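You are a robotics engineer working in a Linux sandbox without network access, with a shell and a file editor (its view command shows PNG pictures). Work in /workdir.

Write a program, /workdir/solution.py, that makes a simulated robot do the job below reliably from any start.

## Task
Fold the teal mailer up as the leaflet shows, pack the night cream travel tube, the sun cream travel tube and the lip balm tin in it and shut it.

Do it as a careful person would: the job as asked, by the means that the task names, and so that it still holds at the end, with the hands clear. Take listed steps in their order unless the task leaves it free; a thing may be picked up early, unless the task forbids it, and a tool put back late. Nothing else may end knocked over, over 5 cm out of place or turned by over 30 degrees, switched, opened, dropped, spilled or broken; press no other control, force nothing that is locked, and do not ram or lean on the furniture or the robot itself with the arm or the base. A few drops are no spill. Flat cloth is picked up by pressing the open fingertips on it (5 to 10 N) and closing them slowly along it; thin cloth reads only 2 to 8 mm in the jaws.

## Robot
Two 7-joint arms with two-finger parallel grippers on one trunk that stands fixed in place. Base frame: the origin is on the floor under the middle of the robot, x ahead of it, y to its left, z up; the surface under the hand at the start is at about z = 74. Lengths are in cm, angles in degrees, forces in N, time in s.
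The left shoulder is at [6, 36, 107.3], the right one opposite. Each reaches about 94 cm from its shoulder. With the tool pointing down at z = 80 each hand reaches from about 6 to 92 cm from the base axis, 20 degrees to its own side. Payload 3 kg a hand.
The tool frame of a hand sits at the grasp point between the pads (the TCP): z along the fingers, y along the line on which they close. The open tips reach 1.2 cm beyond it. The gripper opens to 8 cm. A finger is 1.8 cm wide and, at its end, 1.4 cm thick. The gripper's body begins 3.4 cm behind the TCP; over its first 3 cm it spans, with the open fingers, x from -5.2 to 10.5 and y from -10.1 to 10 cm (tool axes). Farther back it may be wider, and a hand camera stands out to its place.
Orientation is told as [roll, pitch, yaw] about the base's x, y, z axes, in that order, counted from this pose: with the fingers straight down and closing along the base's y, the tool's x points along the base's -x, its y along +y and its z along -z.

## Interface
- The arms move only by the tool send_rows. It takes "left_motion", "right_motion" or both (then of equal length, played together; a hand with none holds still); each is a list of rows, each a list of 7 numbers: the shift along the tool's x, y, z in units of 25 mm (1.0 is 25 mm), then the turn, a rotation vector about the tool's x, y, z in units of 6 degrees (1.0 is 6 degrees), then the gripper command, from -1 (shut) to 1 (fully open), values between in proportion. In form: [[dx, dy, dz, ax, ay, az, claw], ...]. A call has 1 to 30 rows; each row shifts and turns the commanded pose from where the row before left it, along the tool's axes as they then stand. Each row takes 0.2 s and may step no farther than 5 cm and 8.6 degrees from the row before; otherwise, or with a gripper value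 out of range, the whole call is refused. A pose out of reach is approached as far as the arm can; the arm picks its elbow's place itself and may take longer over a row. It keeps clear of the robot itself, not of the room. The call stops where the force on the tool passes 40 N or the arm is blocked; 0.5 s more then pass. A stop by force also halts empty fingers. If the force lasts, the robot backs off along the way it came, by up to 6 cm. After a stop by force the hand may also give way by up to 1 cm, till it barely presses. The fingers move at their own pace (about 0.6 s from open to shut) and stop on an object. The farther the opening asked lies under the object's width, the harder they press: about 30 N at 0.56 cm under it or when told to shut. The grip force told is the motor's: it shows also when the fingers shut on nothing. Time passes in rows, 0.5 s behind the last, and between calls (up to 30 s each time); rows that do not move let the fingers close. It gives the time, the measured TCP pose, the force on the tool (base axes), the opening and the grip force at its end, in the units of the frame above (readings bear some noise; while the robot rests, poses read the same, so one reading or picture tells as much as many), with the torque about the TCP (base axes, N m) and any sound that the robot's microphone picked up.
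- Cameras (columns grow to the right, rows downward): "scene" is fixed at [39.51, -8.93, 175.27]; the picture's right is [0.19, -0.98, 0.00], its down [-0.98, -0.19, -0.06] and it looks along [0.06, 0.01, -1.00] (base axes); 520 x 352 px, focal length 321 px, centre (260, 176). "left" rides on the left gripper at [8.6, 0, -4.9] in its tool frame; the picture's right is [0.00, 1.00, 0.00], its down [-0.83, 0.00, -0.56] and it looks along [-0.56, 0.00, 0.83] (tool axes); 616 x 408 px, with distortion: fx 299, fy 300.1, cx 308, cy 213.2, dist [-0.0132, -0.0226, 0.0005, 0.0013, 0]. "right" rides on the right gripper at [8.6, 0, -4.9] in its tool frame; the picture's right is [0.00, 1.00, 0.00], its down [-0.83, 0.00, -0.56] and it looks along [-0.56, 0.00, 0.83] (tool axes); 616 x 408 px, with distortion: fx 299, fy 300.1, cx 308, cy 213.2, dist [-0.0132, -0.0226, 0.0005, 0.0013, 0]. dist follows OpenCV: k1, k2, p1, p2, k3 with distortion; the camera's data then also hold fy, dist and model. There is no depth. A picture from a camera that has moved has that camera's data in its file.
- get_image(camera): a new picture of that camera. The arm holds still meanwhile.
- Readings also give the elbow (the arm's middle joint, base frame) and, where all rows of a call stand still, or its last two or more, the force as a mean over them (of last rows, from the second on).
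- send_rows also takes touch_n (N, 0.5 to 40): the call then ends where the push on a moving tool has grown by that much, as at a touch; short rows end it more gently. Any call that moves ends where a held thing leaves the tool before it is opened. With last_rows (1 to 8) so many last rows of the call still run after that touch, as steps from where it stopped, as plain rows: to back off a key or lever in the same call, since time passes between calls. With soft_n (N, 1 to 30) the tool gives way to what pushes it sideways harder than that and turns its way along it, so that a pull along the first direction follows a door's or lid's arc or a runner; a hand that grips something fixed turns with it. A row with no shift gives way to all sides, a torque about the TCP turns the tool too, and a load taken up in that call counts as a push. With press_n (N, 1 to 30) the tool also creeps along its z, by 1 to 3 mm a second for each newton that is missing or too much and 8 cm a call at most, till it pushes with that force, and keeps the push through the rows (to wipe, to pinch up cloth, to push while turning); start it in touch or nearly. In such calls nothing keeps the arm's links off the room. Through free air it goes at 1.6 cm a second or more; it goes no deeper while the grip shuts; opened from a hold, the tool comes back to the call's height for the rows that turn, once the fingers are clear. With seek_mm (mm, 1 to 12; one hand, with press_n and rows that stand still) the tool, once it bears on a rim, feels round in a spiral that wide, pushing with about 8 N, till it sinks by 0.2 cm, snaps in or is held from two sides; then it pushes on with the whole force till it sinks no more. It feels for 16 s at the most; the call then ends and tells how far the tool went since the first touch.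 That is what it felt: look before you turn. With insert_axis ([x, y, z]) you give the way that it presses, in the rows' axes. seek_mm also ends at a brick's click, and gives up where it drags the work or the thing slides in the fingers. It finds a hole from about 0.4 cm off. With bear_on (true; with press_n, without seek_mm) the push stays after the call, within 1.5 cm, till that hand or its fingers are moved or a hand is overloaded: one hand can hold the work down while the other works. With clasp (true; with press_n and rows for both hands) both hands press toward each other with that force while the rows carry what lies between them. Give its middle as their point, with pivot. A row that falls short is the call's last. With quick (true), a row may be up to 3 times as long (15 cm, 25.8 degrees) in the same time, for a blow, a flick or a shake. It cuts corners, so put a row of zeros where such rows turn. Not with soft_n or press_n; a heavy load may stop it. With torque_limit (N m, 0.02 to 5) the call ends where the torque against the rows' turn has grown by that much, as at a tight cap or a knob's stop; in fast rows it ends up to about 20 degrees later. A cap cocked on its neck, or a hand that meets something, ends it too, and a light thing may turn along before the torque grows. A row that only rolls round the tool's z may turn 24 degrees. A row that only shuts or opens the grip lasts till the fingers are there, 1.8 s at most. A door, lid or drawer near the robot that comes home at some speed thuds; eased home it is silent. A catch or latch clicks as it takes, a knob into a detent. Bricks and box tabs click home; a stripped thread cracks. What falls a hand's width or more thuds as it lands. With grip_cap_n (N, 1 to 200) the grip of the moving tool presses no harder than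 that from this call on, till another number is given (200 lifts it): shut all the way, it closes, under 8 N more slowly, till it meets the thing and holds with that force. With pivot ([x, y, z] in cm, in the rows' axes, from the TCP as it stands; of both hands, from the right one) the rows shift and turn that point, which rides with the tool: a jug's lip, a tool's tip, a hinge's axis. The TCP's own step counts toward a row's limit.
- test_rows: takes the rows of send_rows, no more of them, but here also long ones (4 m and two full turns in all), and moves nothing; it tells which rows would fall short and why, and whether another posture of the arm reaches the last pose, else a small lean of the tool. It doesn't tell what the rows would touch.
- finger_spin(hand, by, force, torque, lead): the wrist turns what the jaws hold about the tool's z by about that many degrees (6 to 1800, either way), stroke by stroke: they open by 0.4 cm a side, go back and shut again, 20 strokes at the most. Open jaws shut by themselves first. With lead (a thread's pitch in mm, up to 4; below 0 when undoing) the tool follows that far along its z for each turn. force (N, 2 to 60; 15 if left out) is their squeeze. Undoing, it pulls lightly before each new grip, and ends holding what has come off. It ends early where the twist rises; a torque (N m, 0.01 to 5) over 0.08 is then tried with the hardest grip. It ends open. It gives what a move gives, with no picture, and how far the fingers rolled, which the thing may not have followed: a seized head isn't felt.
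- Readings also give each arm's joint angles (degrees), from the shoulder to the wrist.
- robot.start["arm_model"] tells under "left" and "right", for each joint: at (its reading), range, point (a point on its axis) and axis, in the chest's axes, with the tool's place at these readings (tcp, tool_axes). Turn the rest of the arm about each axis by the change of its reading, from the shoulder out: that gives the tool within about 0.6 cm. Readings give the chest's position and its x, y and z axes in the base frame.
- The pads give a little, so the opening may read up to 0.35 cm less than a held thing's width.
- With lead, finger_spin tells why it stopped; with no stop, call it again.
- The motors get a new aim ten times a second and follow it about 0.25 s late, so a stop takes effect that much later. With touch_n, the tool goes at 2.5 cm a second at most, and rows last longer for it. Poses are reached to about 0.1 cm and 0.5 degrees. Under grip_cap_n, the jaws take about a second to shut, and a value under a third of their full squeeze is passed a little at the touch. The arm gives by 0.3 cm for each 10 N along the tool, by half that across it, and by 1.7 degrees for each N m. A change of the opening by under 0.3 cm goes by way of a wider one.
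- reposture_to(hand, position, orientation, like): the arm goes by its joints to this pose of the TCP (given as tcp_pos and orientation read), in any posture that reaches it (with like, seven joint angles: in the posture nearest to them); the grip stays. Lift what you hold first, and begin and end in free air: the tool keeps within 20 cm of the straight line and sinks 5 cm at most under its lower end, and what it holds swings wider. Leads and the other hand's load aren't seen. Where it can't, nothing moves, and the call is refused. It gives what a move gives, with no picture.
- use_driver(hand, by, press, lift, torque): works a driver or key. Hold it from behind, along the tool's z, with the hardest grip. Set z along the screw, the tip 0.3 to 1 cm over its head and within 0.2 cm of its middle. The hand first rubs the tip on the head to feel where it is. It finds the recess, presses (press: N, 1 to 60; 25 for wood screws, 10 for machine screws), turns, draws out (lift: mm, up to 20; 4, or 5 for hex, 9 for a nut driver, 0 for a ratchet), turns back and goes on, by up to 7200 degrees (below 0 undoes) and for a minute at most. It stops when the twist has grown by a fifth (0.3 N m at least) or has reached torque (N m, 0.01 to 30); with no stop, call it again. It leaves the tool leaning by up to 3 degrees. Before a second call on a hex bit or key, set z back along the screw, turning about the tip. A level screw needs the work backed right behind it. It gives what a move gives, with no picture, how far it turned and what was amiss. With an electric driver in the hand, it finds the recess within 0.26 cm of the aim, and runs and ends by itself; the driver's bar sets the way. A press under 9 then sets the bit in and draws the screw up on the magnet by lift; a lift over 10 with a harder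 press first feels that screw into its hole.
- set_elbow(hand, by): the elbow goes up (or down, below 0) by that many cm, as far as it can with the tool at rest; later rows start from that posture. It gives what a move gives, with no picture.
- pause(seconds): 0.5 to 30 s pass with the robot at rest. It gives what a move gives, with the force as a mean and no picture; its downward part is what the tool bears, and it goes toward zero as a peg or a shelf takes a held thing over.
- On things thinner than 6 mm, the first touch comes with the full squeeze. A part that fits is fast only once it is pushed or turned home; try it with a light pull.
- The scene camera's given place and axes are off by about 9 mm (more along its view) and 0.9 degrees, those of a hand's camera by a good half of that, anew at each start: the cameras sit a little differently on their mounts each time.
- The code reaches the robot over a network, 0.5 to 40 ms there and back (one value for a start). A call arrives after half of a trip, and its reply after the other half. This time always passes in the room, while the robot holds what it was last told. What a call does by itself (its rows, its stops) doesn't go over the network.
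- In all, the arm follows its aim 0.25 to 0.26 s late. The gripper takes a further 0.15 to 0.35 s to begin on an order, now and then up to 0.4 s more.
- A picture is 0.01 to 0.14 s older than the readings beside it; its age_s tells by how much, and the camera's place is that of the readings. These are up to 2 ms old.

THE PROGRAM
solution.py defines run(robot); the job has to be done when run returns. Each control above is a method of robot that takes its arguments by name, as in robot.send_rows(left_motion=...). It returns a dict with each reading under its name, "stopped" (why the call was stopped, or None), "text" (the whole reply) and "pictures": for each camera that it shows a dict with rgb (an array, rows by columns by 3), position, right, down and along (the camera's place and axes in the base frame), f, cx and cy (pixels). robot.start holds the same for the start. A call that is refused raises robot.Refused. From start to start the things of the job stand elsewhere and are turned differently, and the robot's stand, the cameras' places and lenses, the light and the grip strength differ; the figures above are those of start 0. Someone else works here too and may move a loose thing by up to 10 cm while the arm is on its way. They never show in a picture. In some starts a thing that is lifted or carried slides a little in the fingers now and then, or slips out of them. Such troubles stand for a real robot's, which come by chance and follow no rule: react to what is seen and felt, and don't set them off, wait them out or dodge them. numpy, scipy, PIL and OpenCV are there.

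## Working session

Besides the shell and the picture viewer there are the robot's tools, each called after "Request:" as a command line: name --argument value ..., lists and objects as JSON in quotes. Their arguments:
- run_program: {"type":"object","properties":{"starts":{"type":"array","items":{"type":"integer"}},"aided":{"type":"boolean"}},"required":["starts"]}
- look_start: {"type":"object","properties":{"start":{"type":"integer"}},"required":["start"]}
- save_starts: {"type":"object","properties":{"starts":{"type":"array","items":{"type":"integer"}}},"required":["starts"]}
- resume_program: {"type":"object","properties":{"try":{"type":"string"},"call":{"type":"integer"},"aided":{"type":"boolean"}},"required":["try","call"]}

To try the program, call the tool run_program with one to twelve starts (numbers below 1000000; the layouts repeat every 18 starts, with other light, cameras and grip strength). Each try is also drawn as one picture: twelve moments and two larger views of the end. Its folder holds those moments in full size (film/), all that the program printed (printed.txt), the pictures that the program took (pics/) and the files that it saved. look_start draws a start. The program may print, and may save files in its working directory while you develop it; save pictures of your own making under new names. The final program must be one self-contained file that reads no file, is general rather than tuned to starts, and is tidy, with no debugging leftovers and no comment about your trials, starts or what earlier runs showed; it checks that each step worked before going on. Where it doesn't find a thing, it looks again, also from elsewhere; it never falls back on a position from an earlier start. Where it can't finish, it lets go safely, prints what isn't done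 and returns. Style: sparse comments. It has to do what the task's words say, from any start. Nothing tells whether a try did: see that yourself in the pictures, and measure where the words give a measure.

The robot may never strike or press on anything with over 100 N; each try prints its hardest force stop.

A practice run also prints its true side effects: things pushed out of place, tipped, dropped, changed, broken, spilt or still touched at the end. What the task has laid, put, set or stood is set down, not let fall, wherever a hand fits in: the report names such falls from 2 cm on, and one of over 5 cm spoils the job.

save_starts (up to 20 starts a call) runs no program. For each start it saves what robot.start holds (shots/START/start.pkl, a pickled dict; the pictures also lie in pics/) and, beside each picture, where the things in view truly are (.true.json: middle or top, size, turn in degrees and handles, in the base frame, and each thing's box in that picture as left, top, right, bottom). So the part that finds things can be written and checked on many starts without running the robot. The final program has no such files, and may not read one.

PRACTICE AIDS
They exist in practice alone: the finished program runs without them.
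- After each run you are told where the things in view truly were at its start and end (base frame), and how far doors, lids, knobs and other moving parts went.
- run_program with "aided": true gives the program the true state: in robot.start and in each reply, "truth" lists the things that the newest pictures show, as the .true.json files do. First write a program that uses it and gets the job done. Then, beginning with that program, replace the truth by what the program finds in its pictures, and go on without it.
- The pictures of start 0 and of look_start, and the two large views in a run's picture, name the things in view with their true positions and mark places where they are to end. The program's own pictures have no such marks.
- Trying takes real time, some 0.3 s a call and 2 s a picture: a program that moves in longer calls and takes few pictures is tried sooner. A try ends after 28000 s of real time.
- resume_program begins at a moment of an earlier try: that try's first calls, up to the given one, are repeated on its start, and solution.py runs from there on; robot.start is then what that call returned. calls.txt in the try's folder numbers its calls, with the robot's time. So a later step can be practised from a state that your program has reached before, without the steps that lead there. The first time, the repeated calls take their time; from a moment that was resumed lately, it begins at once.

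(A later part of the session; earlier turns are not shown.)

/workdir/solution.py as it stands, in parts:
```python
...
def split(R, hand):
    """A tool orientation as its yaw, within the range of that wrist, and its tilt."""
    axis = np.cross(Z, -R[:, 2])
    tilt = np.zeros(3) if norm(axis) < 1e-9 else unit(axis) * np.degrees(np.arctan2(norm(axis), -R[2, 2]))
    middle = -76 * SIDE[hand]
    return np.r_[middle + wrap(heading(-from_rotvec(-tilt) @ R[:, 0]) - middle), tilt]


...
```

```bash
cd /workdir; sed -n 800,1110p /tmp/final.py
```

```text
def lift_side(H, h, box):
    """The holder tips the box back so that a finger gets under the flat side, which is then raised."""
    s, holder = -SIDE[h], OTHER[h]
    H.away({holder: .35 * Z})
    flat = H.aim[holder]
    H.go(holder, *[swung(box, flat, 5.65, -a) for a in (7, 14, 20, 26)])
    H.go(h, *[across(box, s, x, -3.1, z, tilt, 0, 1.4) for x, z, tilt in ((23, 9, 25), (23, 1.6, 25), (20.4, 1.6, 25), (19.9, 2, 28))])
    H.go(holder, *[swung(box, flat, 5.65, -a) for a in (20, 14, 7, 0)])
    H.press(holder, 10, 5)
    H.go(h, *raise_way(box, s, (16, 24, 32, 45, 60, 75, 90, 100)), step=1.5)


def raise_side(H, h, box):
    """Raises a side that already stands ajar."""
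    s = -SIDE[h]
    H.go(h, across(box, s, 22, -2.5, 15, 20, 0, 1.4), *eased(*across(box, s, 22.8, -3.1, 2.8, 30, 0, 1.4)))
    H.go(h, *raise_way(box, s, (16, 24, 35, 45, 60, 75, 90)), step=1.5)


def seat_side(H, h, box):
    """The fingers hold the inner wall over its slots, barely squeezing, and the palm presses the tabs home."""
    s, clicks = -SIDE[h], H.clicks + 2
    H.go(h, *[across(box, s, 9.85, -1.5, 1.8, 0, width, -width / 2) for width in (3.2, 2.4)], step=.2, may_stop=True)
    for squeeze in (2.5, 1.5, 2.5, 1.5):
        H.go(h, across(box, s, 9.05, -1.5, 1.75, 0, 1.6, 0), step=.25, may_stop=True)
        H.stay(h, 3, 0, grip_cap_n=7.5, may_stop=True)
        for _ in range(3):
            H.stay(h, 3, 0, grip_cap_n=200, may_stop=True)
            if H.width(h) < 1.05:
                break
            H.away({h: .2 * Z}, may_stop=True)
        if H.width(h) < .15:
            raise Trouble('the side wall is not between the fingers')
        H.stay(h, 2, 0, grip_cap_n=squeeze, may_stop=True)
        H.press(h, 14, may_stop=True)
        H.stay(h, 2, 1.35, grip_cap_n=200, may_stop=True)
        H.press(h, 18, 5, may_stop=True)
        if H.clicks >= clicks:
            H.press(h, 20, 4, may_stop=True)
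            return
        H.away({h: Z})


def roll_side(H, h, box):
    """Raises a side and rolls its inner wall over the ears."""
    s, wall = -SIDE[h], box.angle(('outer', -SIDE[h]))
    if box.angle(('top', s)) + box.angle(('inner', s)) > 60:
        wall = min(wall, 62) - 6
        over = [across(box, s, 9.33 + r * cos(a) + .2 * sin(a), -1.5, .15 + r * sin(a) - .2 * cos(a), np.interp(a, [45, 88], [42, 17]), 4, -2)
                for a, r in ((wall + 15, 18), (wall, 9), (wall, 4.9), (60, 4.9), (75, 4.8), (88, 4.7))]
        H.go(h, *over[:2])
        over = over[2:]
    else:
        # The braced lid may lean in over the box, so the hand keeps further forward.
        clear = box.moved(box.R @ Y * -14 * sin(np.clip(box.angle('lid') - 3, 0, 6)) * (s > 0))
        (raise_side if wall > 24 else lift_side)(H, h, clear)
        over = [across(clear, s, 9.2 + r * cos(a) + .2 * sin(a), -1.5, 5.95 + r * sin(a) - .2 * cos(a), tilt, w, w / 2 + 1.4)
                for a, r, tilt, w in ((105, 4.7, 35, 0), (120, 4.6, 32, 2), (135, 4.6, 28, 4), (150, 4.6, 22, 4))]
        over.append(across(box, s, 10, -1.5, 5.6, 17, 4, -2))
    H.go(h, *over, *[across(box, s, x, -1.5, z, tilt, 4, -2) for x, z, tilt in ((9.7, 4.6, 12), (9.6, 3.6, 6), (9.8, 1.8, 0))], step=1)
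    try:
        seat_side(H, h, box)
    finally:
        H.stay(h, 2, 4, grip_cap_n=200, may_stop=True)
    H.away({h: 9 * Z})


def brace(H, box):
    """The level left hand draws the left back ear forward, which sets the back wall upright, and bears on both left ears.

    Both walls are eased outwards at the end, as one that leans in blocks the side."""
    corner, wall = vec(-.9, -3.4, 1.23), box.angle('back')
    first = 5.65 + 5.25 * cos(wall) - 2.2 * sin(wall)

    def pose(x, y, z):
        return box.put((-x, y, z), lean(X, -82) @ rot(Z, -np.interp(y, [3.4, 5], [0, 4])), 6.8, corner)

    H.go('left', box.put((-30, -6, 23), lean(-Y), 6.8), pose(17, first, 12), pose(14, first, 6.5), pose(8.1, first, 6.5))
    H.press('left', 6, 9)
    for y in (*np.linspace(first, 3.1, 2 + int(abs(first - 3.1)))[1:], 3.45):
        z = box.local(H.point('left', corner))[2]
        H.go('left', pose(8.1, y, z), step=.15, **H.pressing('left', 6))
    H.go('right', swung(box, H.aim['right'], -5.65, 2))
    H.press('right', 10, 2)
    H.press('left', 16, 8)


# Where each item is to lie in the box, in the order of packing.
SLOTS = {'lip balm tin': (0, -2.9), 'sun cream tube': (3.95, .2), 'night cream tube': (-3.95, .2)}


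def spine(name, item):
    return item.world(np.outer(np.linspace(-4, 4, 5) * (ITEMS[name][0] is TUBE), X))


def apart(a, b):
    return float(np.linalg.norm(np.atleast_2d(a)[:, None, :2] - np.atleast_2d(b)[:, :2], axis=2).min())


def grip_pose(h, name, item, others):
    """A tube is gripped low, below its widest line, the tin so that the fingers have most room."""
    if ITEMS[name][0] is TUBE:
        middle = 180 - 76 * SIDE[h]
        return item.world((.7, 0, 1.7)), lean(level(middle + np.clip(wrap(item.yaw - middle), -155, 155)))

    def room(a):
        return min(apart([item.origin + s * 4.2 * level(a + 90) for s in (1, -1)], others), 5) - abs(a - 180) / 200

    return item.world((0, 0, 1.85)), lean(level(max((180, 140, 220, 100, 260), key=room)))


def crowding(box, item):
    """The shift of the folded mailer that leaves a hand room to grip this item."""
    x, y, _ = box.local(item.origin)
    return box.R @ X * -np.sign(x) * np.clip(26 - abs(x), 0, 15) * (abs(y) < 18)


def parking_place(name, item, others, sweep, table):
    """The nearest place on the item's side where it is out of the way."""
    side, first = np.sign(item.origin[1]), max(table.edge.origin[0] + 8, 46)
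    places = np.array([(x, side * y, table.z) for x in np.arange(first, 70) for y in np.arange(37, 54)])
    costs = [norm(p - item.origin) + 9 * max(7 - room, 0) + 9 * max(33 - apart(p, sweep), 0)
             + 9 * max(9 - apart(spine(name, Frame(p, 180)), others), 0) + .5 * abs(p[0] - 56)
             for p, room in zip(places, table.room(places, standing=True))]
    return Frame(places[np.argmin(costs)], 180)


def seat(view, name):
    """The picture row at which the coloured part of the held item begins."""
    u, v = int(view.data['cx']), int(view.data['cy'])
    rows = ITEMS[name][1](*view.rgb[v:, u - 12:u + 12].transpose(2, 0, 1)).mean(1) > .5
    return int(np.argmax(np.convolve(rows, np.ones(12), 'valid')))


def covered(view, box, name):
    """The places in the box, a ninth of a square centimetre each, that show the colour of this item."""
    places = np.array([(x / 3, y / 3, 1.4) for x in range(-25, 26) for y in range(-15, 17)])
    return places[view.sample(coloured(view, name), view.project(box.world(places))) > .5]


def free_slot(name, taken):
    x, y = SLOTS[name]
    return min((x, -x, 0), key=lambda x: max((abs(taken[:, 0] - x) < 1.2).sum(), 25)), y


def lid_point(along, deep, angle):
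    """A place on the lid, seen from the side; angle counts from upright."""
    return vec(0, 5.65, 5.65) + along * vec(0, -sin(angle), cos(angle)) - deep * vec(0, cos(angle), sin(angle))


def fold_wing(H, h, box):
    """The hand reaches in from the side, sweeps the wing round and pinches it flat against the lid."""
    s = -SIDE[h]

    def pose(x, y, width=3.4, z=12.4):
        return box.put((s * x, y, z), lean(s * X, 72), width, LEAD + vec(0, width / 2 * s, 0))

    sweep = [(8.2 + 3.6 * cos(w) + .15 * sin(w), 6.9 - 3.6 * sin(w) + .15 * cos(w)) for w in (0, 20, 40, 60, 80)]
    H.go(h, pose(18, 10, z=18), pose(15, 10), pose(11.8, 10))
    H.go(h, *[pose(x, y) for x, y in [*sweep, (8.3, 2.8), (7.4, 2.5), (5.4, 2.5)]], step=1.2)
    H.go(h, pose(5.4, 3.9, 2.2), step=.4)
    H.go(h, pose(5.4, 5.65, 0), step=.4)
    H.stay(h, 5)
    H.go(h, pose(5.4, 3.2), step=.4)
    H.go(h, pose(6, 2.8), pose(13, 2.8), pose(18, 2.8, z=18), step=1.5)


def fold_tuck(H, box):
    """The right hand grips the tuck by its corner, creases it and brings the lid halfway down."""
    def pose(lid, fold, width=0, back=0):
        turn, R = rot(X, lid + fold), lean(X, 68)
        return box.put(lid_point(10.95, 0, lid) + turn @ (vec(5.6, 0, 2.1) - back * R[:, 2]), turn @ R, width)

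    lid, fold = (box.angle(name) * (abs(box.angle(name)) > 9) for name in ('lid', 'tuck'))
    H.go('right', pose(lid, fold, 6.5, 9), pose(lid, fold, 6.5))
    H.stay('right', 4, 0)
    if not .08 < H.width('right') < .9:
        raise Trouble('the tuck is not between the fingers')
    H.press('right', 5, 5)
    way = ((0, 26), (0, 52), (2, 76), (10, 55), (20, 42), (30, 36), (40, 32), (48, 28))
    H.go('right', *[pose(a, b) for a, b in way if a > lid or fold < 20], step=1, turn=5)


def shut_lid(H, box, held):
    """The left hand backs the box and presses the lid, while a right finger steers the tuck in behind the front wall."""
    def press(angle, back=0):
        slope = 90 - angle + np.degrees(np.arcsin((.15 - .2 * cos(angle) + 1.3 * sin(angle)) / 8))
        return box.put(vec(-.7, 5.7, 4.35) + back * vec(0, .65, .76), rot(X, -slope) @ lean(-X, 12), 8, TIP + 4 * Y)

    def push(angle, fold, radius):
        p = lid_point(10.95 + radius * cos(fold) + .15 * sin(fold), radius * sin(fold) - .15 * cos(fold), angle)
        return box.put(p + vec(-1.3, np.interp(angle, [58, 68], [.3, 0]), 0), lean(-Y, np.interp(angle + fold, [110, 170], [10, 35])), 0, LEAD)

    H.go('left', press(64, 8), press(50, 2))
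    H.go('left', press(52), step=1)
    if held:
        H.stay('right', 3, 4)
        H.away({'right': Z - 9 * H.aim['right'][1][:, 2]})
    H.go('left', press(55), step=1)
    aside = box.origin + vec(-6, -26, 30), lean(-Y)
    H.go('right', (*aside, 0), miss=np.inf)
    H.straighten('right', *aside)
    H.go('right', box.put((12, -14, 21), lean(-Y, 10), 0), *[box.put((-1.3, y, z), lean(-Y, 10), 0, LEAD) for y, z in ((-10, 19), (-6, 18), (-6.6, 14))])
    H.go('right', *[push(55, fold, r) for fold, r in ((50, 3.8), (65, 3.65), (80, 3.5), (95, 3.35), (116, 3.2))], step=1)
    for angle, fold, r in ((59, 116, 3.1), (63, 115, 3), (68, 111, 2.6), (73, 107, 2.2)):
        H.move({'right': [push(angle, fold, r)], 'left': [press(angle)]}, step=1)
    H.away({'right': box.R @ vec(0, -5, 3)})
    H.go('left', press(80), press(86), press(91), step=.5, turn=3)
    H.press('left', 5, 6)
    H.go('left', press(91, 6))


def ears(s):
    return [('back ear', s), ('front ear', s)]


def side(s):
    return [('outer', s), ('top', s), ('inner', s)]


class Job:
    # Poses for a round of pictures: x, y to the hand's side, height, heading of the camera, lean.
    ROUND = ((44, 21, 34, 180, 0), (55, 25, 30, 90, 0), (58, 21, 30, 0, 0), (55, 22, 19, 90, -22), (52, 30, 17, 90, 20))

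    def __init__(self, robot):
        self.H = Hands(robot)
        self.fixes = {h: np.zeros(7) for h in SIDE}
        self.box, self.table, self.z = None, None, 74.0
        self.guesses, self.creases = [], []
        self.items, self.packed, self.regripped, self.lifted = {}, set(), set(), set()
        self.left_to_do = ['folding the mailer', *(f'packing the {name}' for name in SLOTS), 'shutting the lid']

    def snap(self, h):
        return View(h, self.H.call('get_image', camera=h)['pictures'][h], self.H.width(h), self.fixes[h])

    def pictures(self, x, y, z, swing, tilt, middle=0):
        """Takes a picture with each hand, from poses that mirror each other."""
        poses = {h: (vec(x, middle + y * s, self.z + z), lean(level(s * swing), tilt)) for h, s in SIDE.items()}
        self.H.move({h: [(*pose, None), (*pose, 8)] for h, pose in poses.items()}, miss=np.inf)
        if swing == 90 and not tilt:
            for h, pose in poses.items():
                self.H.straighten(h, *pose)
        return [self.snap(h) for h in SIDE]

    def survey(self):
        """Finds the blank, and by it the errors of the hand cameras; then the table and the items."""
        views = self.pictures(*self.ROUND[0])
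        for pose in self.ROUND[1:3] + (None,):
            box = locate(views, search(views, Frame((60, 0, self.z), 0), 27, range(-180, 180, 10), 3))
            if box.misfit < .1:
                break
            if pose is None:
                raise GiveUp('the blank was not found')
            views += self.pictures(*pose)
        for pose in self.ROUND[len(views) // 2:]:
            views += self.pictures(*pose, np.clip(box.world(MIDDLE)[1], -8, 8))
        box = refine(views, box, fixes=[*self.fixes.values()], widths=(12, 8, 5, 3, 2, 1.2, .8, .8), height=1)
        self.items = {name: item for name in SLOTS if (item := find_item(views, name, box.origin[2]))}
        self.z = self.feel_table(box, Table(views, box, self.items.values()))
        self.box = refine(views, box.moved((self.z - box.origin[2]) * Z), fixes=[*self.fixes.values()], widths=(3, 2, 1.2, .8, .8))
        self.items = {name: item for name in SLOTS if (item := find_item(views, name, self.z))}
        self.table = Table(views, self.box, self.items.values())
        self.home = Frame((max(54, self.table.edge.origin[0] + 9), 0, self.z), -90)

    def feel_table(self, box, table):
        taken = np.vstack([*spots(box, BORDERS), *spots(box, FACES), *(spine(*named) for named in self.items.items())])
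        places = [vec(x, y, table.z) for x in range(46, 68, 2) for y in range(18, 50, 2)]
        p = max(places, key=lambda p: min(apart(p, taken) - 3, table.room(p, standing=True)[0], 7) - abs(p[1] - 30) / 50)
        self.H.go('left', (p + 14 * Z, lean(Y), 0), *eased(p + 1.8 * Z, lean(Y), 0), may_stop=True)
        touched = not self.H.go('left', (p + .5 * Z, lean(Y), 0), step=.05, touch_n=4)
        z = self.H.point('left')[2]
        self.H.away({'left': 16 * Z})
        return z if touched and abs(z - table.z) < .45 else table.z

    def expect(self, *outcomes, also=()):
        """Notes what the next action should do to the creases, the likeliest outcome first."""
        self.guesses = [self.box.bent(angles) for angles in (*outcomes, {})]
        self.creases = list(dict.fromkeys([*outcomes[0], *also]))

    def look(self):
        """Finds the mailer and the angles of the creases that were worked on."""
        guesses, self.guesses = self.guesses or [self.box], []
        x, y, _ = guesses[0].world((0, 3, 0))
        views = self.pictures(np.clip(x - 6, 46, 62), 26, 30, 90, 0, np.clip(y, -10, 10))
        for pose in (self.ROUND[0], self.ROUND[2], None):
            self.box = best_fit(views, guesses, self.creases)
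            if self.box.misfit < .06:
                return self.follow_items(views)
            if pose:
                views += self.pictures(*pose)
                guesses += [search(views, self.box, 21, range(-180, 180, 12), 3)]
        raise GiveUp('the mailer does not look as it should')

    def follow_items(self, views):
        for name in self.items.keys() - self.packed:
            seen = find_item(views, name, self.z)
            if seen and 3 < norm(seen.origin - self.items[name].origin) < 20:
                self.items[name] = seen

    def draw_back(self):
        """Lets go and takes both hands out of the box."""
        H = self.H
        for h in sorted(SIDE, key=lambda h: h in list(H.loads)[:1]):
            H.aim[h] = H.pose(h)
            if H.aim[h][0][2] < self.z + 25:
                try:
                    H.away({h: .3 * Z})
                    H.stay(h, 3, min(H.width(h) + 2, 8))
                    H.away({h: Z})
                    H.away({h: -8 * H.aim[h][1][:, 2]}, step=1)
                    H.away({h: max(self.z + 24 - H.aim[h][0][2], 1) * Z}, step=2)
```

```bash
cd /workdir; sed -n 1110,1420p /tmp/final.py
```

```text
                    H.away({h: max(self.z + 24 - H.aim[h][0][2], 1) * Z}, step=2)
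                except Trouble as trouble:
                    print(f'The {h} hand is hindered: {trouble}')

    def attempt(self, what, act):
        try:
            act()
            self.look()
        except Trouble as trouble:
            print(f'Trouble with {what}: {trouble}')
            self.draw_back()
            self.look()

    def until(self, what, done, act, tries=4):
        """Acts and looks until the check holds."""
        for _ in range(tries):
            if done():
                return
            self.attempt(what, act)
        if not done():
            raise GiveUp(f'{what} did not succeed')

    def is_at(self, goal, reach, turn):
        miss = abs(goal.local(self.box.origin))
        return bool((miss[:2] < reach).all() and abs(wrap(self.box.yaw - goal.yaw)) < turn)

    def locked(self, s):
        outer, top, inner = map(self.box.angle, side(s))
        return min(self.box.angle('front'), self.box.angle('back') + 6, outer) > 78 and top + inner > 60

    def bring(self, goal, reach=(2.5, 2), turn=5):
        def act():
            self.guesses = [Frame(goal.origin, goal.yaw, self.box.angles), self.box]
            drag(self.H, self.box, goal, not self.locked(1))

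        for slack in (1, 1.2, 1.6, 2):
            if self.is_at(goal, slack * vec(*reach), slack * turn):
                return
            self.attempt('moving the mailer', act)
        raise Trouble('the mailer could not be moved into place')

    def find(self, name, views=()):
        """Looks for an item in these pictures, then from all round."""
        item = find_item(views, name, self.z)
        for pose in ((55, 25, 30, 90, 0), (44, 36, 32, 180, 0), (64, 36, 30, 0, 0), (44, 16, 34, 180, 0), (55, 44, 32, 90, -12)):
            if item is None:
                self.draw_back()
                item = find_item(self.pictures(*pose), name, self.z)
        if item is None:
            raise GiveUp(f'the {name} was not found')
        self.items[name] = item
        return item

    def others(self, name):
        return np.vstack([99 * Y, *(spine(other, item) for other, item in self.items.items() if other not in {name, *self.packed})])

    def pick(self, name):
        """Grips an item after a last look from above; gives the hand and where the item lies in the tool frame."""
        H, item = self.H, self.items.get(name) or self.find(name)
        for _ in range(4):
            if self.locked(1) and norm(crowding(self.box, item)) > 4:
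                raise Trouble(f'the {name} lies too near the mailer')
            h = 'left' if item.origin[1] > self.box.origin[1] * self.locked(1) else 'right'
            p, R = grip_pose(h, name, item, self.others(name))
            H.go(h, *[(p + 13 * Z, R, 7)] * 2)
            before, item = item, self.find(name, [self.snap(h)])
            if norm(item.origin - before.origin) < 2.5 and norm(H.aim[h][0] - p) < 14:
                break
        p, R = grip_pose(h, name, item, self.others(name))
        H.go(h, (p + 3 * Z, R, 7))
        if not H.go(h, (p, R, 7), step=.5, touch_n=6):
            raise Trouble(f'a finger came down on the {name}')
        H.stay(h, 5, 0)
        self.check_grip(h, name)
        return h, R.T @ (item.origin - H.pose(h)[0]) * (1, 0, 1)

    def check_grip(self, h, name):
        if abs(self.H.width(h) - ITEMS[name][2]) > .7:
            raise Trouble(f'the {name} is not in the fingers')

    def park(self, name, sweep):
        H = self.H
        h, inside = self.pick(name)
        item, others = self.items[name], self.others(name)
        place, R = parking_place(name, item, others, sweep, self.table), lean(-X)
        up = (1 if apart(np.linspace(item.origin, place.origin, 20), others) > 10 else 3.2) * Z
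        p = place.origin - R @ inside
        H.go(h, (H.aim[h][0] + up, H.aim[h][1], 0), (p + up, R, 0), (p + .1 * Z, R, 0), step=2)
        self.check_grip(h, name)
        H.stay(h, 3, 7)
        H.go(h, *[(p + 13 * Z, R, 7)] * 2)
        self.find(name, [self.snap(h)])

    def clear_items(self, goal):
        for name in SLOTS:
            if name not in self.items:
                self.find(name)
        sweep = np.linspace(self.box.world(MIDDLE), goal.world(MIDDLE), 8)
        for name in sorted(SLOTS, key=lambda name: -abs(self.items[name].origin[1])):
            self.until(f'clearing the {name} away', lambda: abs(self.items[name].origin[1]) > 35.5 and apart(self.items[name].origin, sweep) > 31.5,
                       lambda: self.park(name, sweep), 4)

    def push_to(self, goal):
        def stroke():
            to, places = plan_push(self.box, goal, self.table)
            self.guesses = [between(self.box, to, t).bent(self.box.angles) for t in (1, .5, 0)]
            push_blank(self.H, self.box, to, places)

        self.until('pushing the blank to the table edge', lambda: self.is_at(goal, (2.5, .6), 4), stroke, 16)

    def fold_walls(self):
        edge = self.table.edge
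        at_front, at_back = Frame(edge.world((8.6, 0, 0)), edge.yaw - 90), Frame((min(edge.origin[0] + 14, 55), 2, self.z), -155)

        def front():
            self.push_to(at_front)
            self.expect({'front': 70})
            fold_front(self.H, self.box)

        def back():
            self.bring(at_back, (1.5, 1.9), 4)
            self.expect({'back': 65}, also=['front', 'lid'])
            fold_back(self.H, self.box)

        self.clear_items(at_front)
        self.until('the front wall', lambda: self.box.angle('front') > 55, front)
        self.until('the back wall', lambda: self.box.angle('back') > 52, back)

    def fold_ears(self, h):
        s = -SIDE[h]

        def act():
            self.bring(self.home)
            self.expect(dict.fromkeys(ears(s), 74), also=['front', 'back'])
            hold_front(self.H, OTHER[h], self.box, -5.4 * s, 28)
            for name, way in zip(ears(s), (back_ear_way, front_ear_way)):
                if self.box.angle(name) < 55:
                    self.H.go(h, *way(self.box, s), step=1.5)
            self.H.away({h: self.box.R @ vec(10 * s, 0, 8)})
            release_front(self.H, OTHER[h], self.box, not self.locked(1))

        self.until(f'the {h} ears', lambda: min(map(self.box.angle, ears(s))) > 55, act)

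    def free_side(self, h):
        """A front ear that has sprung back keeps its side down, so it is swept anew if the side did not rise."""
        s = -SIDE[h]
        if s in self.lifted and self.box.angle(('outer', s)) < 24:
            self.H.go(h, *front_ear_way(self.box, s), step=1.5)
        self.lifted.add(s)

    def fold_sides(self):
        H = self.H

        def rolled(s):
            upright = dict.fromkeys(['front', 'back', *ears(s), *side(s)], 89)
            self.expect(upright, {**upright, 'back': 83}, dict(zip(side(s), (48, 39, 62))), also=ears(-s))

        def loosen():
            self.bring(self.home)
            self.expect({('outer', 1): 45}, also=['front', 'back'])
            hold_front(H, 'left', self.box, -5)
            self.free_side('right')
            lift_side(H, 'right', self.box)
            H.go('right', *raise_way(self.box, 1, (75, 60, 45, 38)), across(self.box, 1, 21, -1.5, 12, 20, 0, 1.4))
            release_front(H, 'left', self.box, True)

        def first():
            self.until('loosening the right side', lambda: self.box.angle(('outer', 1)) > 28, loosen)
            self.bring(self.home)
            rolled(1)
            hold_front(H, 'right', self.box, 2.4, tilt=0)
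            brace(H, self.box)
            release_front(H, 'right', self.box, False)
            roll_side(H, 'right', self.box)
            H.away({'left': 1.5 * Z})
            H.away({'left': self.box.R @ vec(-8, 0, 6)})

        def second():
            self.bring(self.home)
            rolled(-1)
            hold_front(H, 'right', self.box, 5.3, 30, 2.4)
            self.free_side('left')
            roll_side(H, 'left', self.box)
            release_front(H, 'right', self.box, False)

        for name, s, act in (('right', 1, first), ('left', -1, second)):
            clicks = H.clicks + 2
            try:
                self.until(f'the {name} side wall', lambda: self.locked(s) and H.clicks >= clicks, act)
            except GiveUp:
                if not self.locked(s):
                    raise
                print(f'The {name} side wall stands, but its tabs were not heard to click.')
        lid = self.box.angle('lid') + self.box.angle('back') - 89.5
        self.box = self.box.bent({**dict.fromkeys(['front', 'back', *ears(1), *ears(-1), *side(1), *side(-1)], 89.5), 'lid': lid})

    def inspect(self, name):
        """Looks into the box, notes whether the item is in it and gives the places that are taken."""
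        h = 'left' if SLOTS[name][0] < 0 else 'right'
        self.H.go(h, *[self.box.put((SLOTS[name][0] / 2, -1.5, z), lean(-Y, 3)) for z in (14, 12)], (*self.box.put((0, -1.5, 12), lean(-Y, 3))[:2], 8))
        view = self.snap(h)
        areas = {other: covered(view, self.box, other) for other in SLOTS}
        known = sum(AREAS[other] for other in self.packed - {name} if ITEMS[other][1] is ITEMS[name][1])
        if len(areas[name]) / 9 > known + .45 * AREAS[name]:
            self.packed.add(name)
        return h, np.unique(np.vstack([*areas.values()]), axis=0)

    def put_in(self, name, x, y):
        H, box, R = self.H, self.box, lean(-Y, 3)
        h, inside = self.pick(name)
        source, gripped = H.aim[h], seat(self.snap(h), name)
        outside, floor = -SIDE[h] * 20, 2.63 - inside[2]

        def pose(x, y, z):
            return box.put((x, y, z), R, 0, inside)

        def height():
            return box.local(H.point(h, inside))[2]

        def firm():
            self.check_grip(h, name)
            now = seat(self.snap(h), name)
            return abs(now - gripped) < 12 or name in self.regripped

        low = 1.2 if apart(np.linspace(self.items[name].origin, box.world((outside, -2, 0)), 20), self.others(name)) > 10 else 3.2
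        H.go(h, (source[0] + low * Z, source[1], 0), pose(outside * 1.15, -2, low), step=2)
        self.check_grip(h, name)
        H.go(h, pose(outside, -2, 7.3), pose(x, min(y, -1), 7.3), pose(x, y - .2, 6.6), step=2)
        for shift in (0, .5, -.5):
            if not firm():
                break
            H.go(h, pose(x, y + shift, 6.6))
            H.go(h, pose(x, y + shift, floor), step=.5, touch_n=6)
            self.check_grip(h, name)
            if height() < floor + 1:
                H.stay(h, 3, H.width(h) + .9)
                H.go(h, box.put((x, min(y - .5, -1), 10), R))
                return h
            H.away({h: (6.6 - height()) * Z})
        self.regripped.add(name)
        H.go(h, pose(x, min(y, -1), 8.5), pose(outside, -2, 8.5), (source[0] + 3.5 * Z, source[1], 0), step=2)
        H.go(h, (*source, 0), step=.5, touch_n=4)
        raise Trouble(f'the {name} was put back, as it did not go in cleanly')

    def pack(self, name):
        def act():
            self.bring(self.home.moved(crowding(self.home, self.items[name])))
            self.creases = ['lid']
            h, taken = self.inspect(name)
            if name not in self.packed:
                self.H.go(h, self.box.put((-26 * SIDE[h], -3, 22), lean(-Y)))
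                used = self.put_in(name, *free_slot(name, taken))
                if used != h:
                    self.H.go(used, self.box.put((-26 * SIDE[used], -3, 22), lean(-Y)))
                self.inspect(name)

        self.until(f'packing the {name}', lambda: name in self.packed, act, 7)

    def fold_wing(self, h):
        wing = 'wing', -SIDE[h]

        def act():
            self.bring(self.home)
            self.expect({wing: 96}, also=['lid'])
            hold_front(self.H, OTHER[h], self.box, 1.6 * SIDE[h], 6, 2.7)
            fold_wing(self.H, h, self.box)
            self.H.go(h, self.box.put((-26 * SIDE[h], -4, 29), lean(-SIDE[h] * X)))
            release_front(self.H, OTHER[h], self.box, False)

        self.until(f'the {h} wing', lambda: self.box.angle(wing) > 86, act)

    def shut(self):
        def act():
            if self.box.angle('lid') < 12:
                self.bring(self.home, (2.5, 1.5), 4)
            self.expect({'lid': 90, 'tuck': 90}, {'lid': 80, 'tuck': 50}, {'lid': 47, 'tuck': 45}, {'lid': 20, 'tuck': 40})
            upright = self.box.angle('lid') < 36
            if upright:
                fold_tuck(self.H, self.box)
            shut_lid(self.H, self.box, upright)

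        self.until('the lid', lambda: self.box.angle('lid') > 84 and self.box.angle('lid') + self.box.angle('tuck') > 164, act, 4)

    def work(self):
        self.survey()
        self.fold_walls()
        for h in SIDE:
            self.fold_ears(h)
        self.fold_sides()
        self.left_to_do.pop(0)
        for name in SLOTS:
            self.pack(name)
            self.left_to_do.pop(0)
        for h in SIDE:
            self.fold_wing(h)
        self.shut()


def run(robot):
    job = Job(robot)
    try:
        job.work()
        print('The mailer is folded, packed and shut.')
    except (GiveUp, Trouble) as reason:
        job.draw_back()
        print(f'Stopped: {reason}. Not done: {", ".join(job.left_to_do)}.')
```

```bash
cd /workdir; ls; ls start0 start0/pics
```

```text
__pycache__
dev
pics
runs
shots
solution.py
src
start0
start0:
pics

start0/pics:
000_left.json
000_left.png
000_right.json
000_right.png
000_scene.json
000_scene.png
```

```bash
cd /workdir; ls pics | head -30
```

```text
all0.png
all1.png
m.png
r020.png
r022.png
```

View /workdir/start0/pics/000_scene.png

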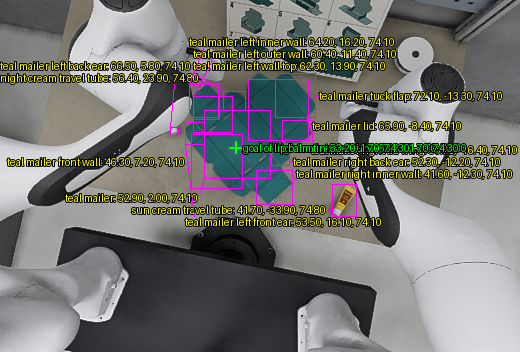

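```bash
cd /workdir; cat > dev/final <<'EOF'
#!/bin/bash
cd /workdir; cat src/*.py | grep -v '#DBG$' > solution.py; python3 -m py_compile solution.py && wc -l solution.py
EOF
chmod +x dev/final; dev/final; python3 dev/mock.py; python3 - <<'EOF'
import ast,re,builtins
s=open('/workdir/solution.py').read()
t=ast.parse(s)
defs=[n.name for n in ast.walk(t) if isinstance(n,(ast.FunctionDef,ast.ClassDef))]
defs+=[x.id for n in t.body if isinstance(n,ast.Assign) for tt in n.targets for x in ast.walk(tt) if isinstance(x,ast.Name)]
print('unused',[d for d in set(defs) if len(re.findall(r'\b'+d+r'\b',s))<2])
stored={n.id for n in ast.walk(t) if isinstance(n,ast.Name) and isinstance(n.ctx,ast.Store)}|{a.arg for n in ast.walk(t) if isinstance(n,ast.arguments) for a in n.args+n.kwonlyargs+[x for x in (n.vararg,n.kwarg) if x]}|set(defs)|{(a.asname or a.name) for n in ast.walk(t) if isinstance(n,(ast.Import,ast.ImportFrom)) for a in n.names}|{n.name for n in ast.walk(t) if isinstance(n,ast.ExceptHandler)}
print('undefined',{n.id for n in ast.walk(t) if isinstance(n,ast.Name) and n.id not in stored and not hasattr(builtins,n.id)})
print(max(map(len,s.split('\n'))))
EOF
```

```text
1415 solution.py
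the left ears 39
the right ears 38
loosening the right side 22
the right side wall 130
the left side wall 68
packing the lip balm tin 31
packing the sun cream tube 23
packing the night cream tube 26
the left wing 30
the right wing 27
the lid 37
unused ['run']
undefined set()
153
```

Request:
run_program --starts '[100,101,102,103,104,105,106,107,108,109,110,111]' --aided false

```text
start 100: the program ran to its end; ended at 732 s after 375 calls; force stops 0; side effects: none; picture: runs/072_start100/film.png
truly, at the start (base frame, cm): teal mailer middle [52.9, -13.6, 74.1], turned -13.0 degrees; night cream travel tube middle [59.5, 15.6, 74.8], turned -112.0 degrees; teal mailer inside top [53.0, -13.2, 74.3], turned -13.0 degrees; sun cream travel tube middle [48.1, -29.6, 74.8], turned -81.0 degrees; lip balm tin middle [63.2, -42.8, 74.9], turned 177.0 degrees; teal mailer left lid wing middle [46.7, 5.0, 74.1], turned to 0.0 degrees (shut 90.0, open 0.0); teal mailer left back ear middle [43.6, -3.0, 74.1], turned to 0.0 degrees (shut 90.0, open 0.0); teal mailer lid middle [56.6, 2.6, 74.1], turned to -0.0 degrees (shut 90.0, open 0.0); teal mailer back wall middle [54.8, -5.4, 74.1], turned to -0.0 degrees (shut 90.0, open 0.0); teal mailer tuck flap middle [58.4, 10.3, 74.1], turned to -0.0 degrees (shut 90.0, open 0.0); teal mailer left outer wall middle [41.1, -10.9, 74.1], turned to -0.0 degrees (shut 90.0, open 0.0); teal mailer left wall top middle [38.1, -10.2, 74.1], turned to -0.0 degrees (shut 90.0, open 0.0); teal mailer right lid wing middle [66.6, 0.5, 74.1], turned to 0.0 degrees (shut 90.0, open 0.0); teal mailer left inner wall middle [35.1, -9.5, 74.1], turned to -0.0 degrees (shut 90.0, open 0.0); teal mailer front wall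 middle [51.0, -21.8, 74.1], turned to 0.0 degrees (shut 90.0, open 0.0); teal mailer right back ear middle [65.9, -8.1, 74.1], turned to 0.0 degrees (shut 90.0, open 0.0)
truly, at the end (base frame, cm): teal mailer left wall top middle [54.9, 9.1, 79.7], turned to 87.8 degrees (shut 90.0, open 0.0); teal mailer right wall top middle [55.2, -8.9, 79.7], turned to 87.7 degrees (shut 90.0, open 0.0); teal mailer left outer wall middle [54.9, 9.5, 76.9], turned to 89.5 degrees (shut 90.0, open 0.0); teal mailer right outer wall middle [55.2, -9.2, 76.9], turned to 89.5 degrees (shut 90.0, open 0.0); teal mailer left lid wing middle [54.9, 8.1, 77.4], turned to 95.0 degrees (shut 90.0, open 0.0); teal mailer left inner wall middle [54.9, 8.7, 77.0], turned to 91.5 degrees (shut 90.0, open 0.0); teal mailer right lid wing middle [55.1, -7.9, 77.4], turned to 95.9 degrees (shut 90.0, open 0.0); teal mailer right inner wall middle [55.1, -8.5, 77.0], turned to 91.6 degrees (shut 90.0, open 0.0); teal mailer lid middle [55.1, 0.1, 79.4], turned to 91.0 degrees (shut 90.0, open 0.0); teal mailer front wall middle [49.3, 0.0, 76.9], turned to 89.0 degrees (shut 90.0, open 0.0); teal mailer back wall middle [60.6, 0.2, 76.9], turned to 91.4 degrees (shut 90.0, open 0.0)
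truly, parts that move: teal mailer left lid wing turns from 90 (shut) to 0 (open) degrees: 0 at the start, -4.3 to 172 on the way, 95 at the end; teal mailer left back ear turns from 90 (shut) to 0 (open) degrees: 0 at the start, 0 to 90.1 on the way, 89.5 at the end; teal mailer lid turns from 90 (shut) to 0 (open) degrees: -0 at the start, -0.9 to 91 on the way, 91 at the end; teal mailer back wall turns from 90 (shut) to 0 (open) degrees: -0 at the start, -0.2 to 114.7 on the way, 91.4 at the end; teal mailer tuck flap turns from 90 (shut) to 0 (open) degrees: -0 at the start, -0 to 121.6 on the way, 88.5 at the end; teal mailer left outer wall turns from 90 (shut) to 0 (open) degrees: -0 at the start, -0.1 to 90.5 on the way, 89.5 at the end; teal mailer left wall top turns from 90 (shut) to 0 (open) degrees: -0 at the start, -0 to 94.2 on the way, 87.8 at the end; teal mailer right lid wing turns from 90 (shut) to 0 (open) degrees: 0 at the start, 0 to 172 on the way, 95.9 at the end
The mailer is folded, packed and shut.

start 101: the program ran to its end; ended at 761 s after 395 calls; force stops 0; side effects: none; picture: runs/072_start101/film.png
truly, at the start (base frame, cm): teal mailer middle [59.4, -3.1, 74.1], turned 35.0 degrees; night cream travel tube middle [66.4, 30.7, 74.8], turned -110.0 degrees; teal mailer inside top [59.2, -2.8, 74.3], turned 35.0 degrees; sun cream travel tube middle [52.1, -34.6, 74.8], turned -108.0 degrees; lip balm tin middle [76.5, -19.5, 74.9], turned -125.0 degrees; teal mailer left inner wall middle [44.5, -13.6, 74.1], turned to 0.0 degrees (shut 90.0, open 0.0); teal mailer left front ear middle [54.8, -16.5, 74.1], turned to -0.0 degrees (shut 90.0, open 0.0); teal mailer left wall top middle [47.0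, -11.9, 74.1], turned to 0.0 degrees (shut 90.0, open 0.0); teal mailer left outer wall middle [49.5, -10.1, 74.1], turned to -0.0 degrees (shut 90.0, open 0.0); teal mailer right lid wing middle [58.1, 16.5, 74.1], turned to 0.0 degrees (shut 90.0, open 0.0); teal mailer lid middle [49.8, 10.5, 74.1], turned to -0.0 degrees (shut 90.0, open 0.0); teal mailer right back ear middle [64.0, 10.2, 74.1], turned to 0.0 degrees (shut 90.0, open 0.0); teal mailer back wall middle [54.5, 3.8, 74.1], turned to -0.0 degrees (shut 90.0, open 0.0); teal mailer left back ear middle [45.2, -3.0, 74.1], turned to 0.0 degrees (shut 90.0, open 0.0); teal mailer tuck flap middle [45.3, 16.9, 74.1], turned to -0.0 degrees (shut 90.0, open 0.0); teal mailer front wall middle [64.2, -10.0, 74.1], turned to 0.0 degrees (shut 90.0, open 0.0)
truly, at the end (base frame, cm): teal mailer left wall top middle [54.5, 9.4, 79.7], turned to 88.8 degrees (shut 90.0, open 0.0); teal mailer right wall top middle [55.0, -8.7, 79.7], turned to 89.1 degrees (shut 90.0, open 0.0); teal mailer left outer wall middle [54.4, 9.7, 76.9], turned to 89.5 degrees (shut 90.0, open 0.0); teal mailer left lid wing middle [54.5, 8.3, 77.4], turned to 95.6 degrees (shut 90.0, open 0.0); teal mailer left inner wall middle [54.5, 9.0, 77.0], turned to 90.4 degrees (shut 90.0, open 0.0); teal mailer right outer wall middle [55.0, -9.0, 76.9], turned to 89.5 degrees (shut 90.0, open 0.0); teal mailer right lid wing middle [54.9, -7.7, 77.4], turned to 94.8 degrees (shut 90.0, open 0.0); teal mailer right inner wall middle [55.0, -8.3, 77.0], turned to 90.1 degrees (shut 90.0, open 0.0); teal mailer lid middle [54.7, 0.3, 79.4], turned to 91.0 degrees (shut 90.0, open 0.0); teal mailer front wall middle [49.0, 0.2, 76.9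], turned to 89.0 degrees (shut 90.0, open 0.0); teal mailer back wall middle [60.3, 0.5, 76.9], turned to 91.4 degrees (shut 90.0, open 0.0)
truly, parts that move: teal mailer left inner wall turns from 90 (shut) to 0 (open) degrees: 0 at the start, -0.9 to 109.4 on the way, 90.4 at the end; teal mailer left front ear turns from 90 (shut) to 0 (open) degrees: -0 at the start, -1.4 to 169.1 on the way, 89.5 at the end; teal mailer left wall top turns from 90 (shut) to 0 (open) degrees: 0 at the start, -0.8 to 97.6 on the way, 88.8 at the end; teal mailer left outer wall turns from 90 (shut) to 0 (open) degrees: -0 at the start, -0.1 to 90.5 on the way, 89.5 at the end; teal mailer right lid wing turns from 90 (shut) to 0 (open) degrees: 0 at the start, 0 to 172 on the way, 94.8 at the end; teal mailer lid turns from 90 (shut) to 0 (open) degrees: -0 at the start, -1.1 to 91 on the way, 91 at the end; teal mailer right back ear turns from 90 (shut) to 0 (open) degrees: 0 at the start, 0 to 91.3 on the way, 89.5 at the end; teal mailer back wall turns from 90 (shut) to 0 (open) degrees: -0 at the start, -0.3 to 114.4 on the way, 91.4 at the end
The mailer is folded, packed and shut.

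start 102: the program ran to its end; ended at 761 s after 386 calls; force stops 0; side effects: none; picture: runs/072_start102/film.png
truly, at the start (base frame, cm): teal mailer middle [55.5, -6.1, 74.1], turned -40.0 degrees; night cream travel tube middle [56.7, 30.5, 74.8], turned -50.0 degrees; teal mailer inside top [55.8, -5.8, 74.3], turned -40.0 degrees; sun cream travel tube middle [59.4, -28.4, 74.8], turned -99.0 degrees; lip balm tin middle [58.0, -37.9, 74.9], turned -2.0 degrees; teal mailer right front ear middle [58.9, -19.9, 74.1], turned to -0.0 degrees (shut 90.0, open 0.0); teal mailer left lid wing middle [58.5, 13.2, 74.1], turned to 0.0 degrees (shut 90.0, open 0.0); teal mailer front wall middle [50.1, -12.5, 74.1], turned to 0.0 degrees (shut 90.0, open 0.0); teal mailer lid middle [66.3, 6.6, 74.1], turned to -0.0 degrees (shut 90.0, open 0.0); teal mailer left back ear middle [52.1, 7.6, 74.1], turned to 0.0 degrees (shut 90.0, open 0.0); teal mailer back wall middle [60.9, 0.3, 74.1], turned to -0.0 degrees (shut 90.0, open 0.0); teal mailer tuck flap middle [71.3, 12.6, 74.1], turned to -0.0 degrees (shut 90.0, open 0.0); teal mailer right outer wall middle [64.7, -14.0, 74.1], turned to -0.0 degrees (shut 90.0, open 0.0); teal mailer right wall top middle [67.1, -16.0, 74.1], turned to 0.0 degrees (shut 90.0, open 0.0); teal mailer right inner wall middle [69.4, -17.9, 74.1], turned to 0.0 degrees (shut 90.0, open 0.0); teal mailer left outer wall middle [46.3, 1.7, 74.1], turned to -0.0 degrees (shut 90.0, open 0.0)
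truly, at the end (base frame, cm): teal mailer left wall top middle [54.8, 8.5, 79.7], turned to 87.9 degrees (shut 90.0, open 0.0); teal mailer right wall top middle [55.3, -9.6, 79.7], turned to 88.8 degrees (shut 90.0, open 0.0); teal mailer left outer wall middle [54.8, 8.8, 76.9], turned to 89.5 degrees (shut 90.0, open 0.0); teal mailer right outer wall middle [55.4, -9.9, 76.9], turned to 89.5 degrees (shut 90.0, open 0.0); teal mailer left lid wing middle [54.9, 7.5, 77.4], turned to 95.1 degrees (shut 90.0, open 0.0); teal mailer left inner wall middle [54.8, 8.1, 77.0], turned to 91.4 degrees (shut 90.0, open 0.0); teal mailer right lid wing middle [55.3, -8.5, 77.4], turned to 95.3 degrees (shut 90.0, open 0.0); teal mailer right inner wall middle [55.3, -9.2, 77.0], turned to 90.5 degrees (shut 90.0, open 0.0); teal mailer lid middle [55.1, -0.5, 79.4], turned to 91.0 degrees (shut 90.0, open 0.0); teal mailer front wall middle [49.4, -0.7, 76.9], turned to 89.0 degrees (shut 90.0, open 0.0); teal mailer back wall middle [60.7, -0.4, 76.9], turned to 91.4 degrees (shut 90.0, open 0.0)
truly, parts that move: teal mailer right front ear turns from 90 (shut) to 0 (open) degrees: -0 at the start, -1 to 162 on the way, 89.5 at the end; teal mailer left lid wing turns from 90 (shut) to 0 (open) degrees: 0 at the start, -1.5 to 172 on the way, 95.1 at the end; teal mailer front wall turns from 90 (shut) to 0 (open) degrees: 0 at the start, -0.1 to 134.7 on the way, 89 at the end; teal mailer lid turns from 90 (shut) to 0 (open) degrees: -0 at the start, -2.4 to 91 on the way, 91 at the end; teal mailer left back ear turns from 90 (shut) to 0 (open) degrees: 0 at the start, 0 to 90 on the way, 89.5 at the end; teal mailer back wall turns from 90 (shut) to 0 (open)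 degrees: -0 at the start, -0.2 to 114.4 on the way, 91.4 at the end; teal mailer tuck flap turns from 90 (shut) to 0 (open) degrees: -0 at the start, -0 to 120.1 on the way, 88.5 at the end; teal mailer right outer wall turns from 90 (shut) to 0 (open) degrees: -0 at the start, -0 to 90.5 on the way, 89.5 at the end
The mailer is folded, packed and shut.

start 103: the program ran to its end; ended at 806 s after 433 calls; force stops 1, the hardest at 40 N; side effects: none; picture: runs/072_start103/film.png
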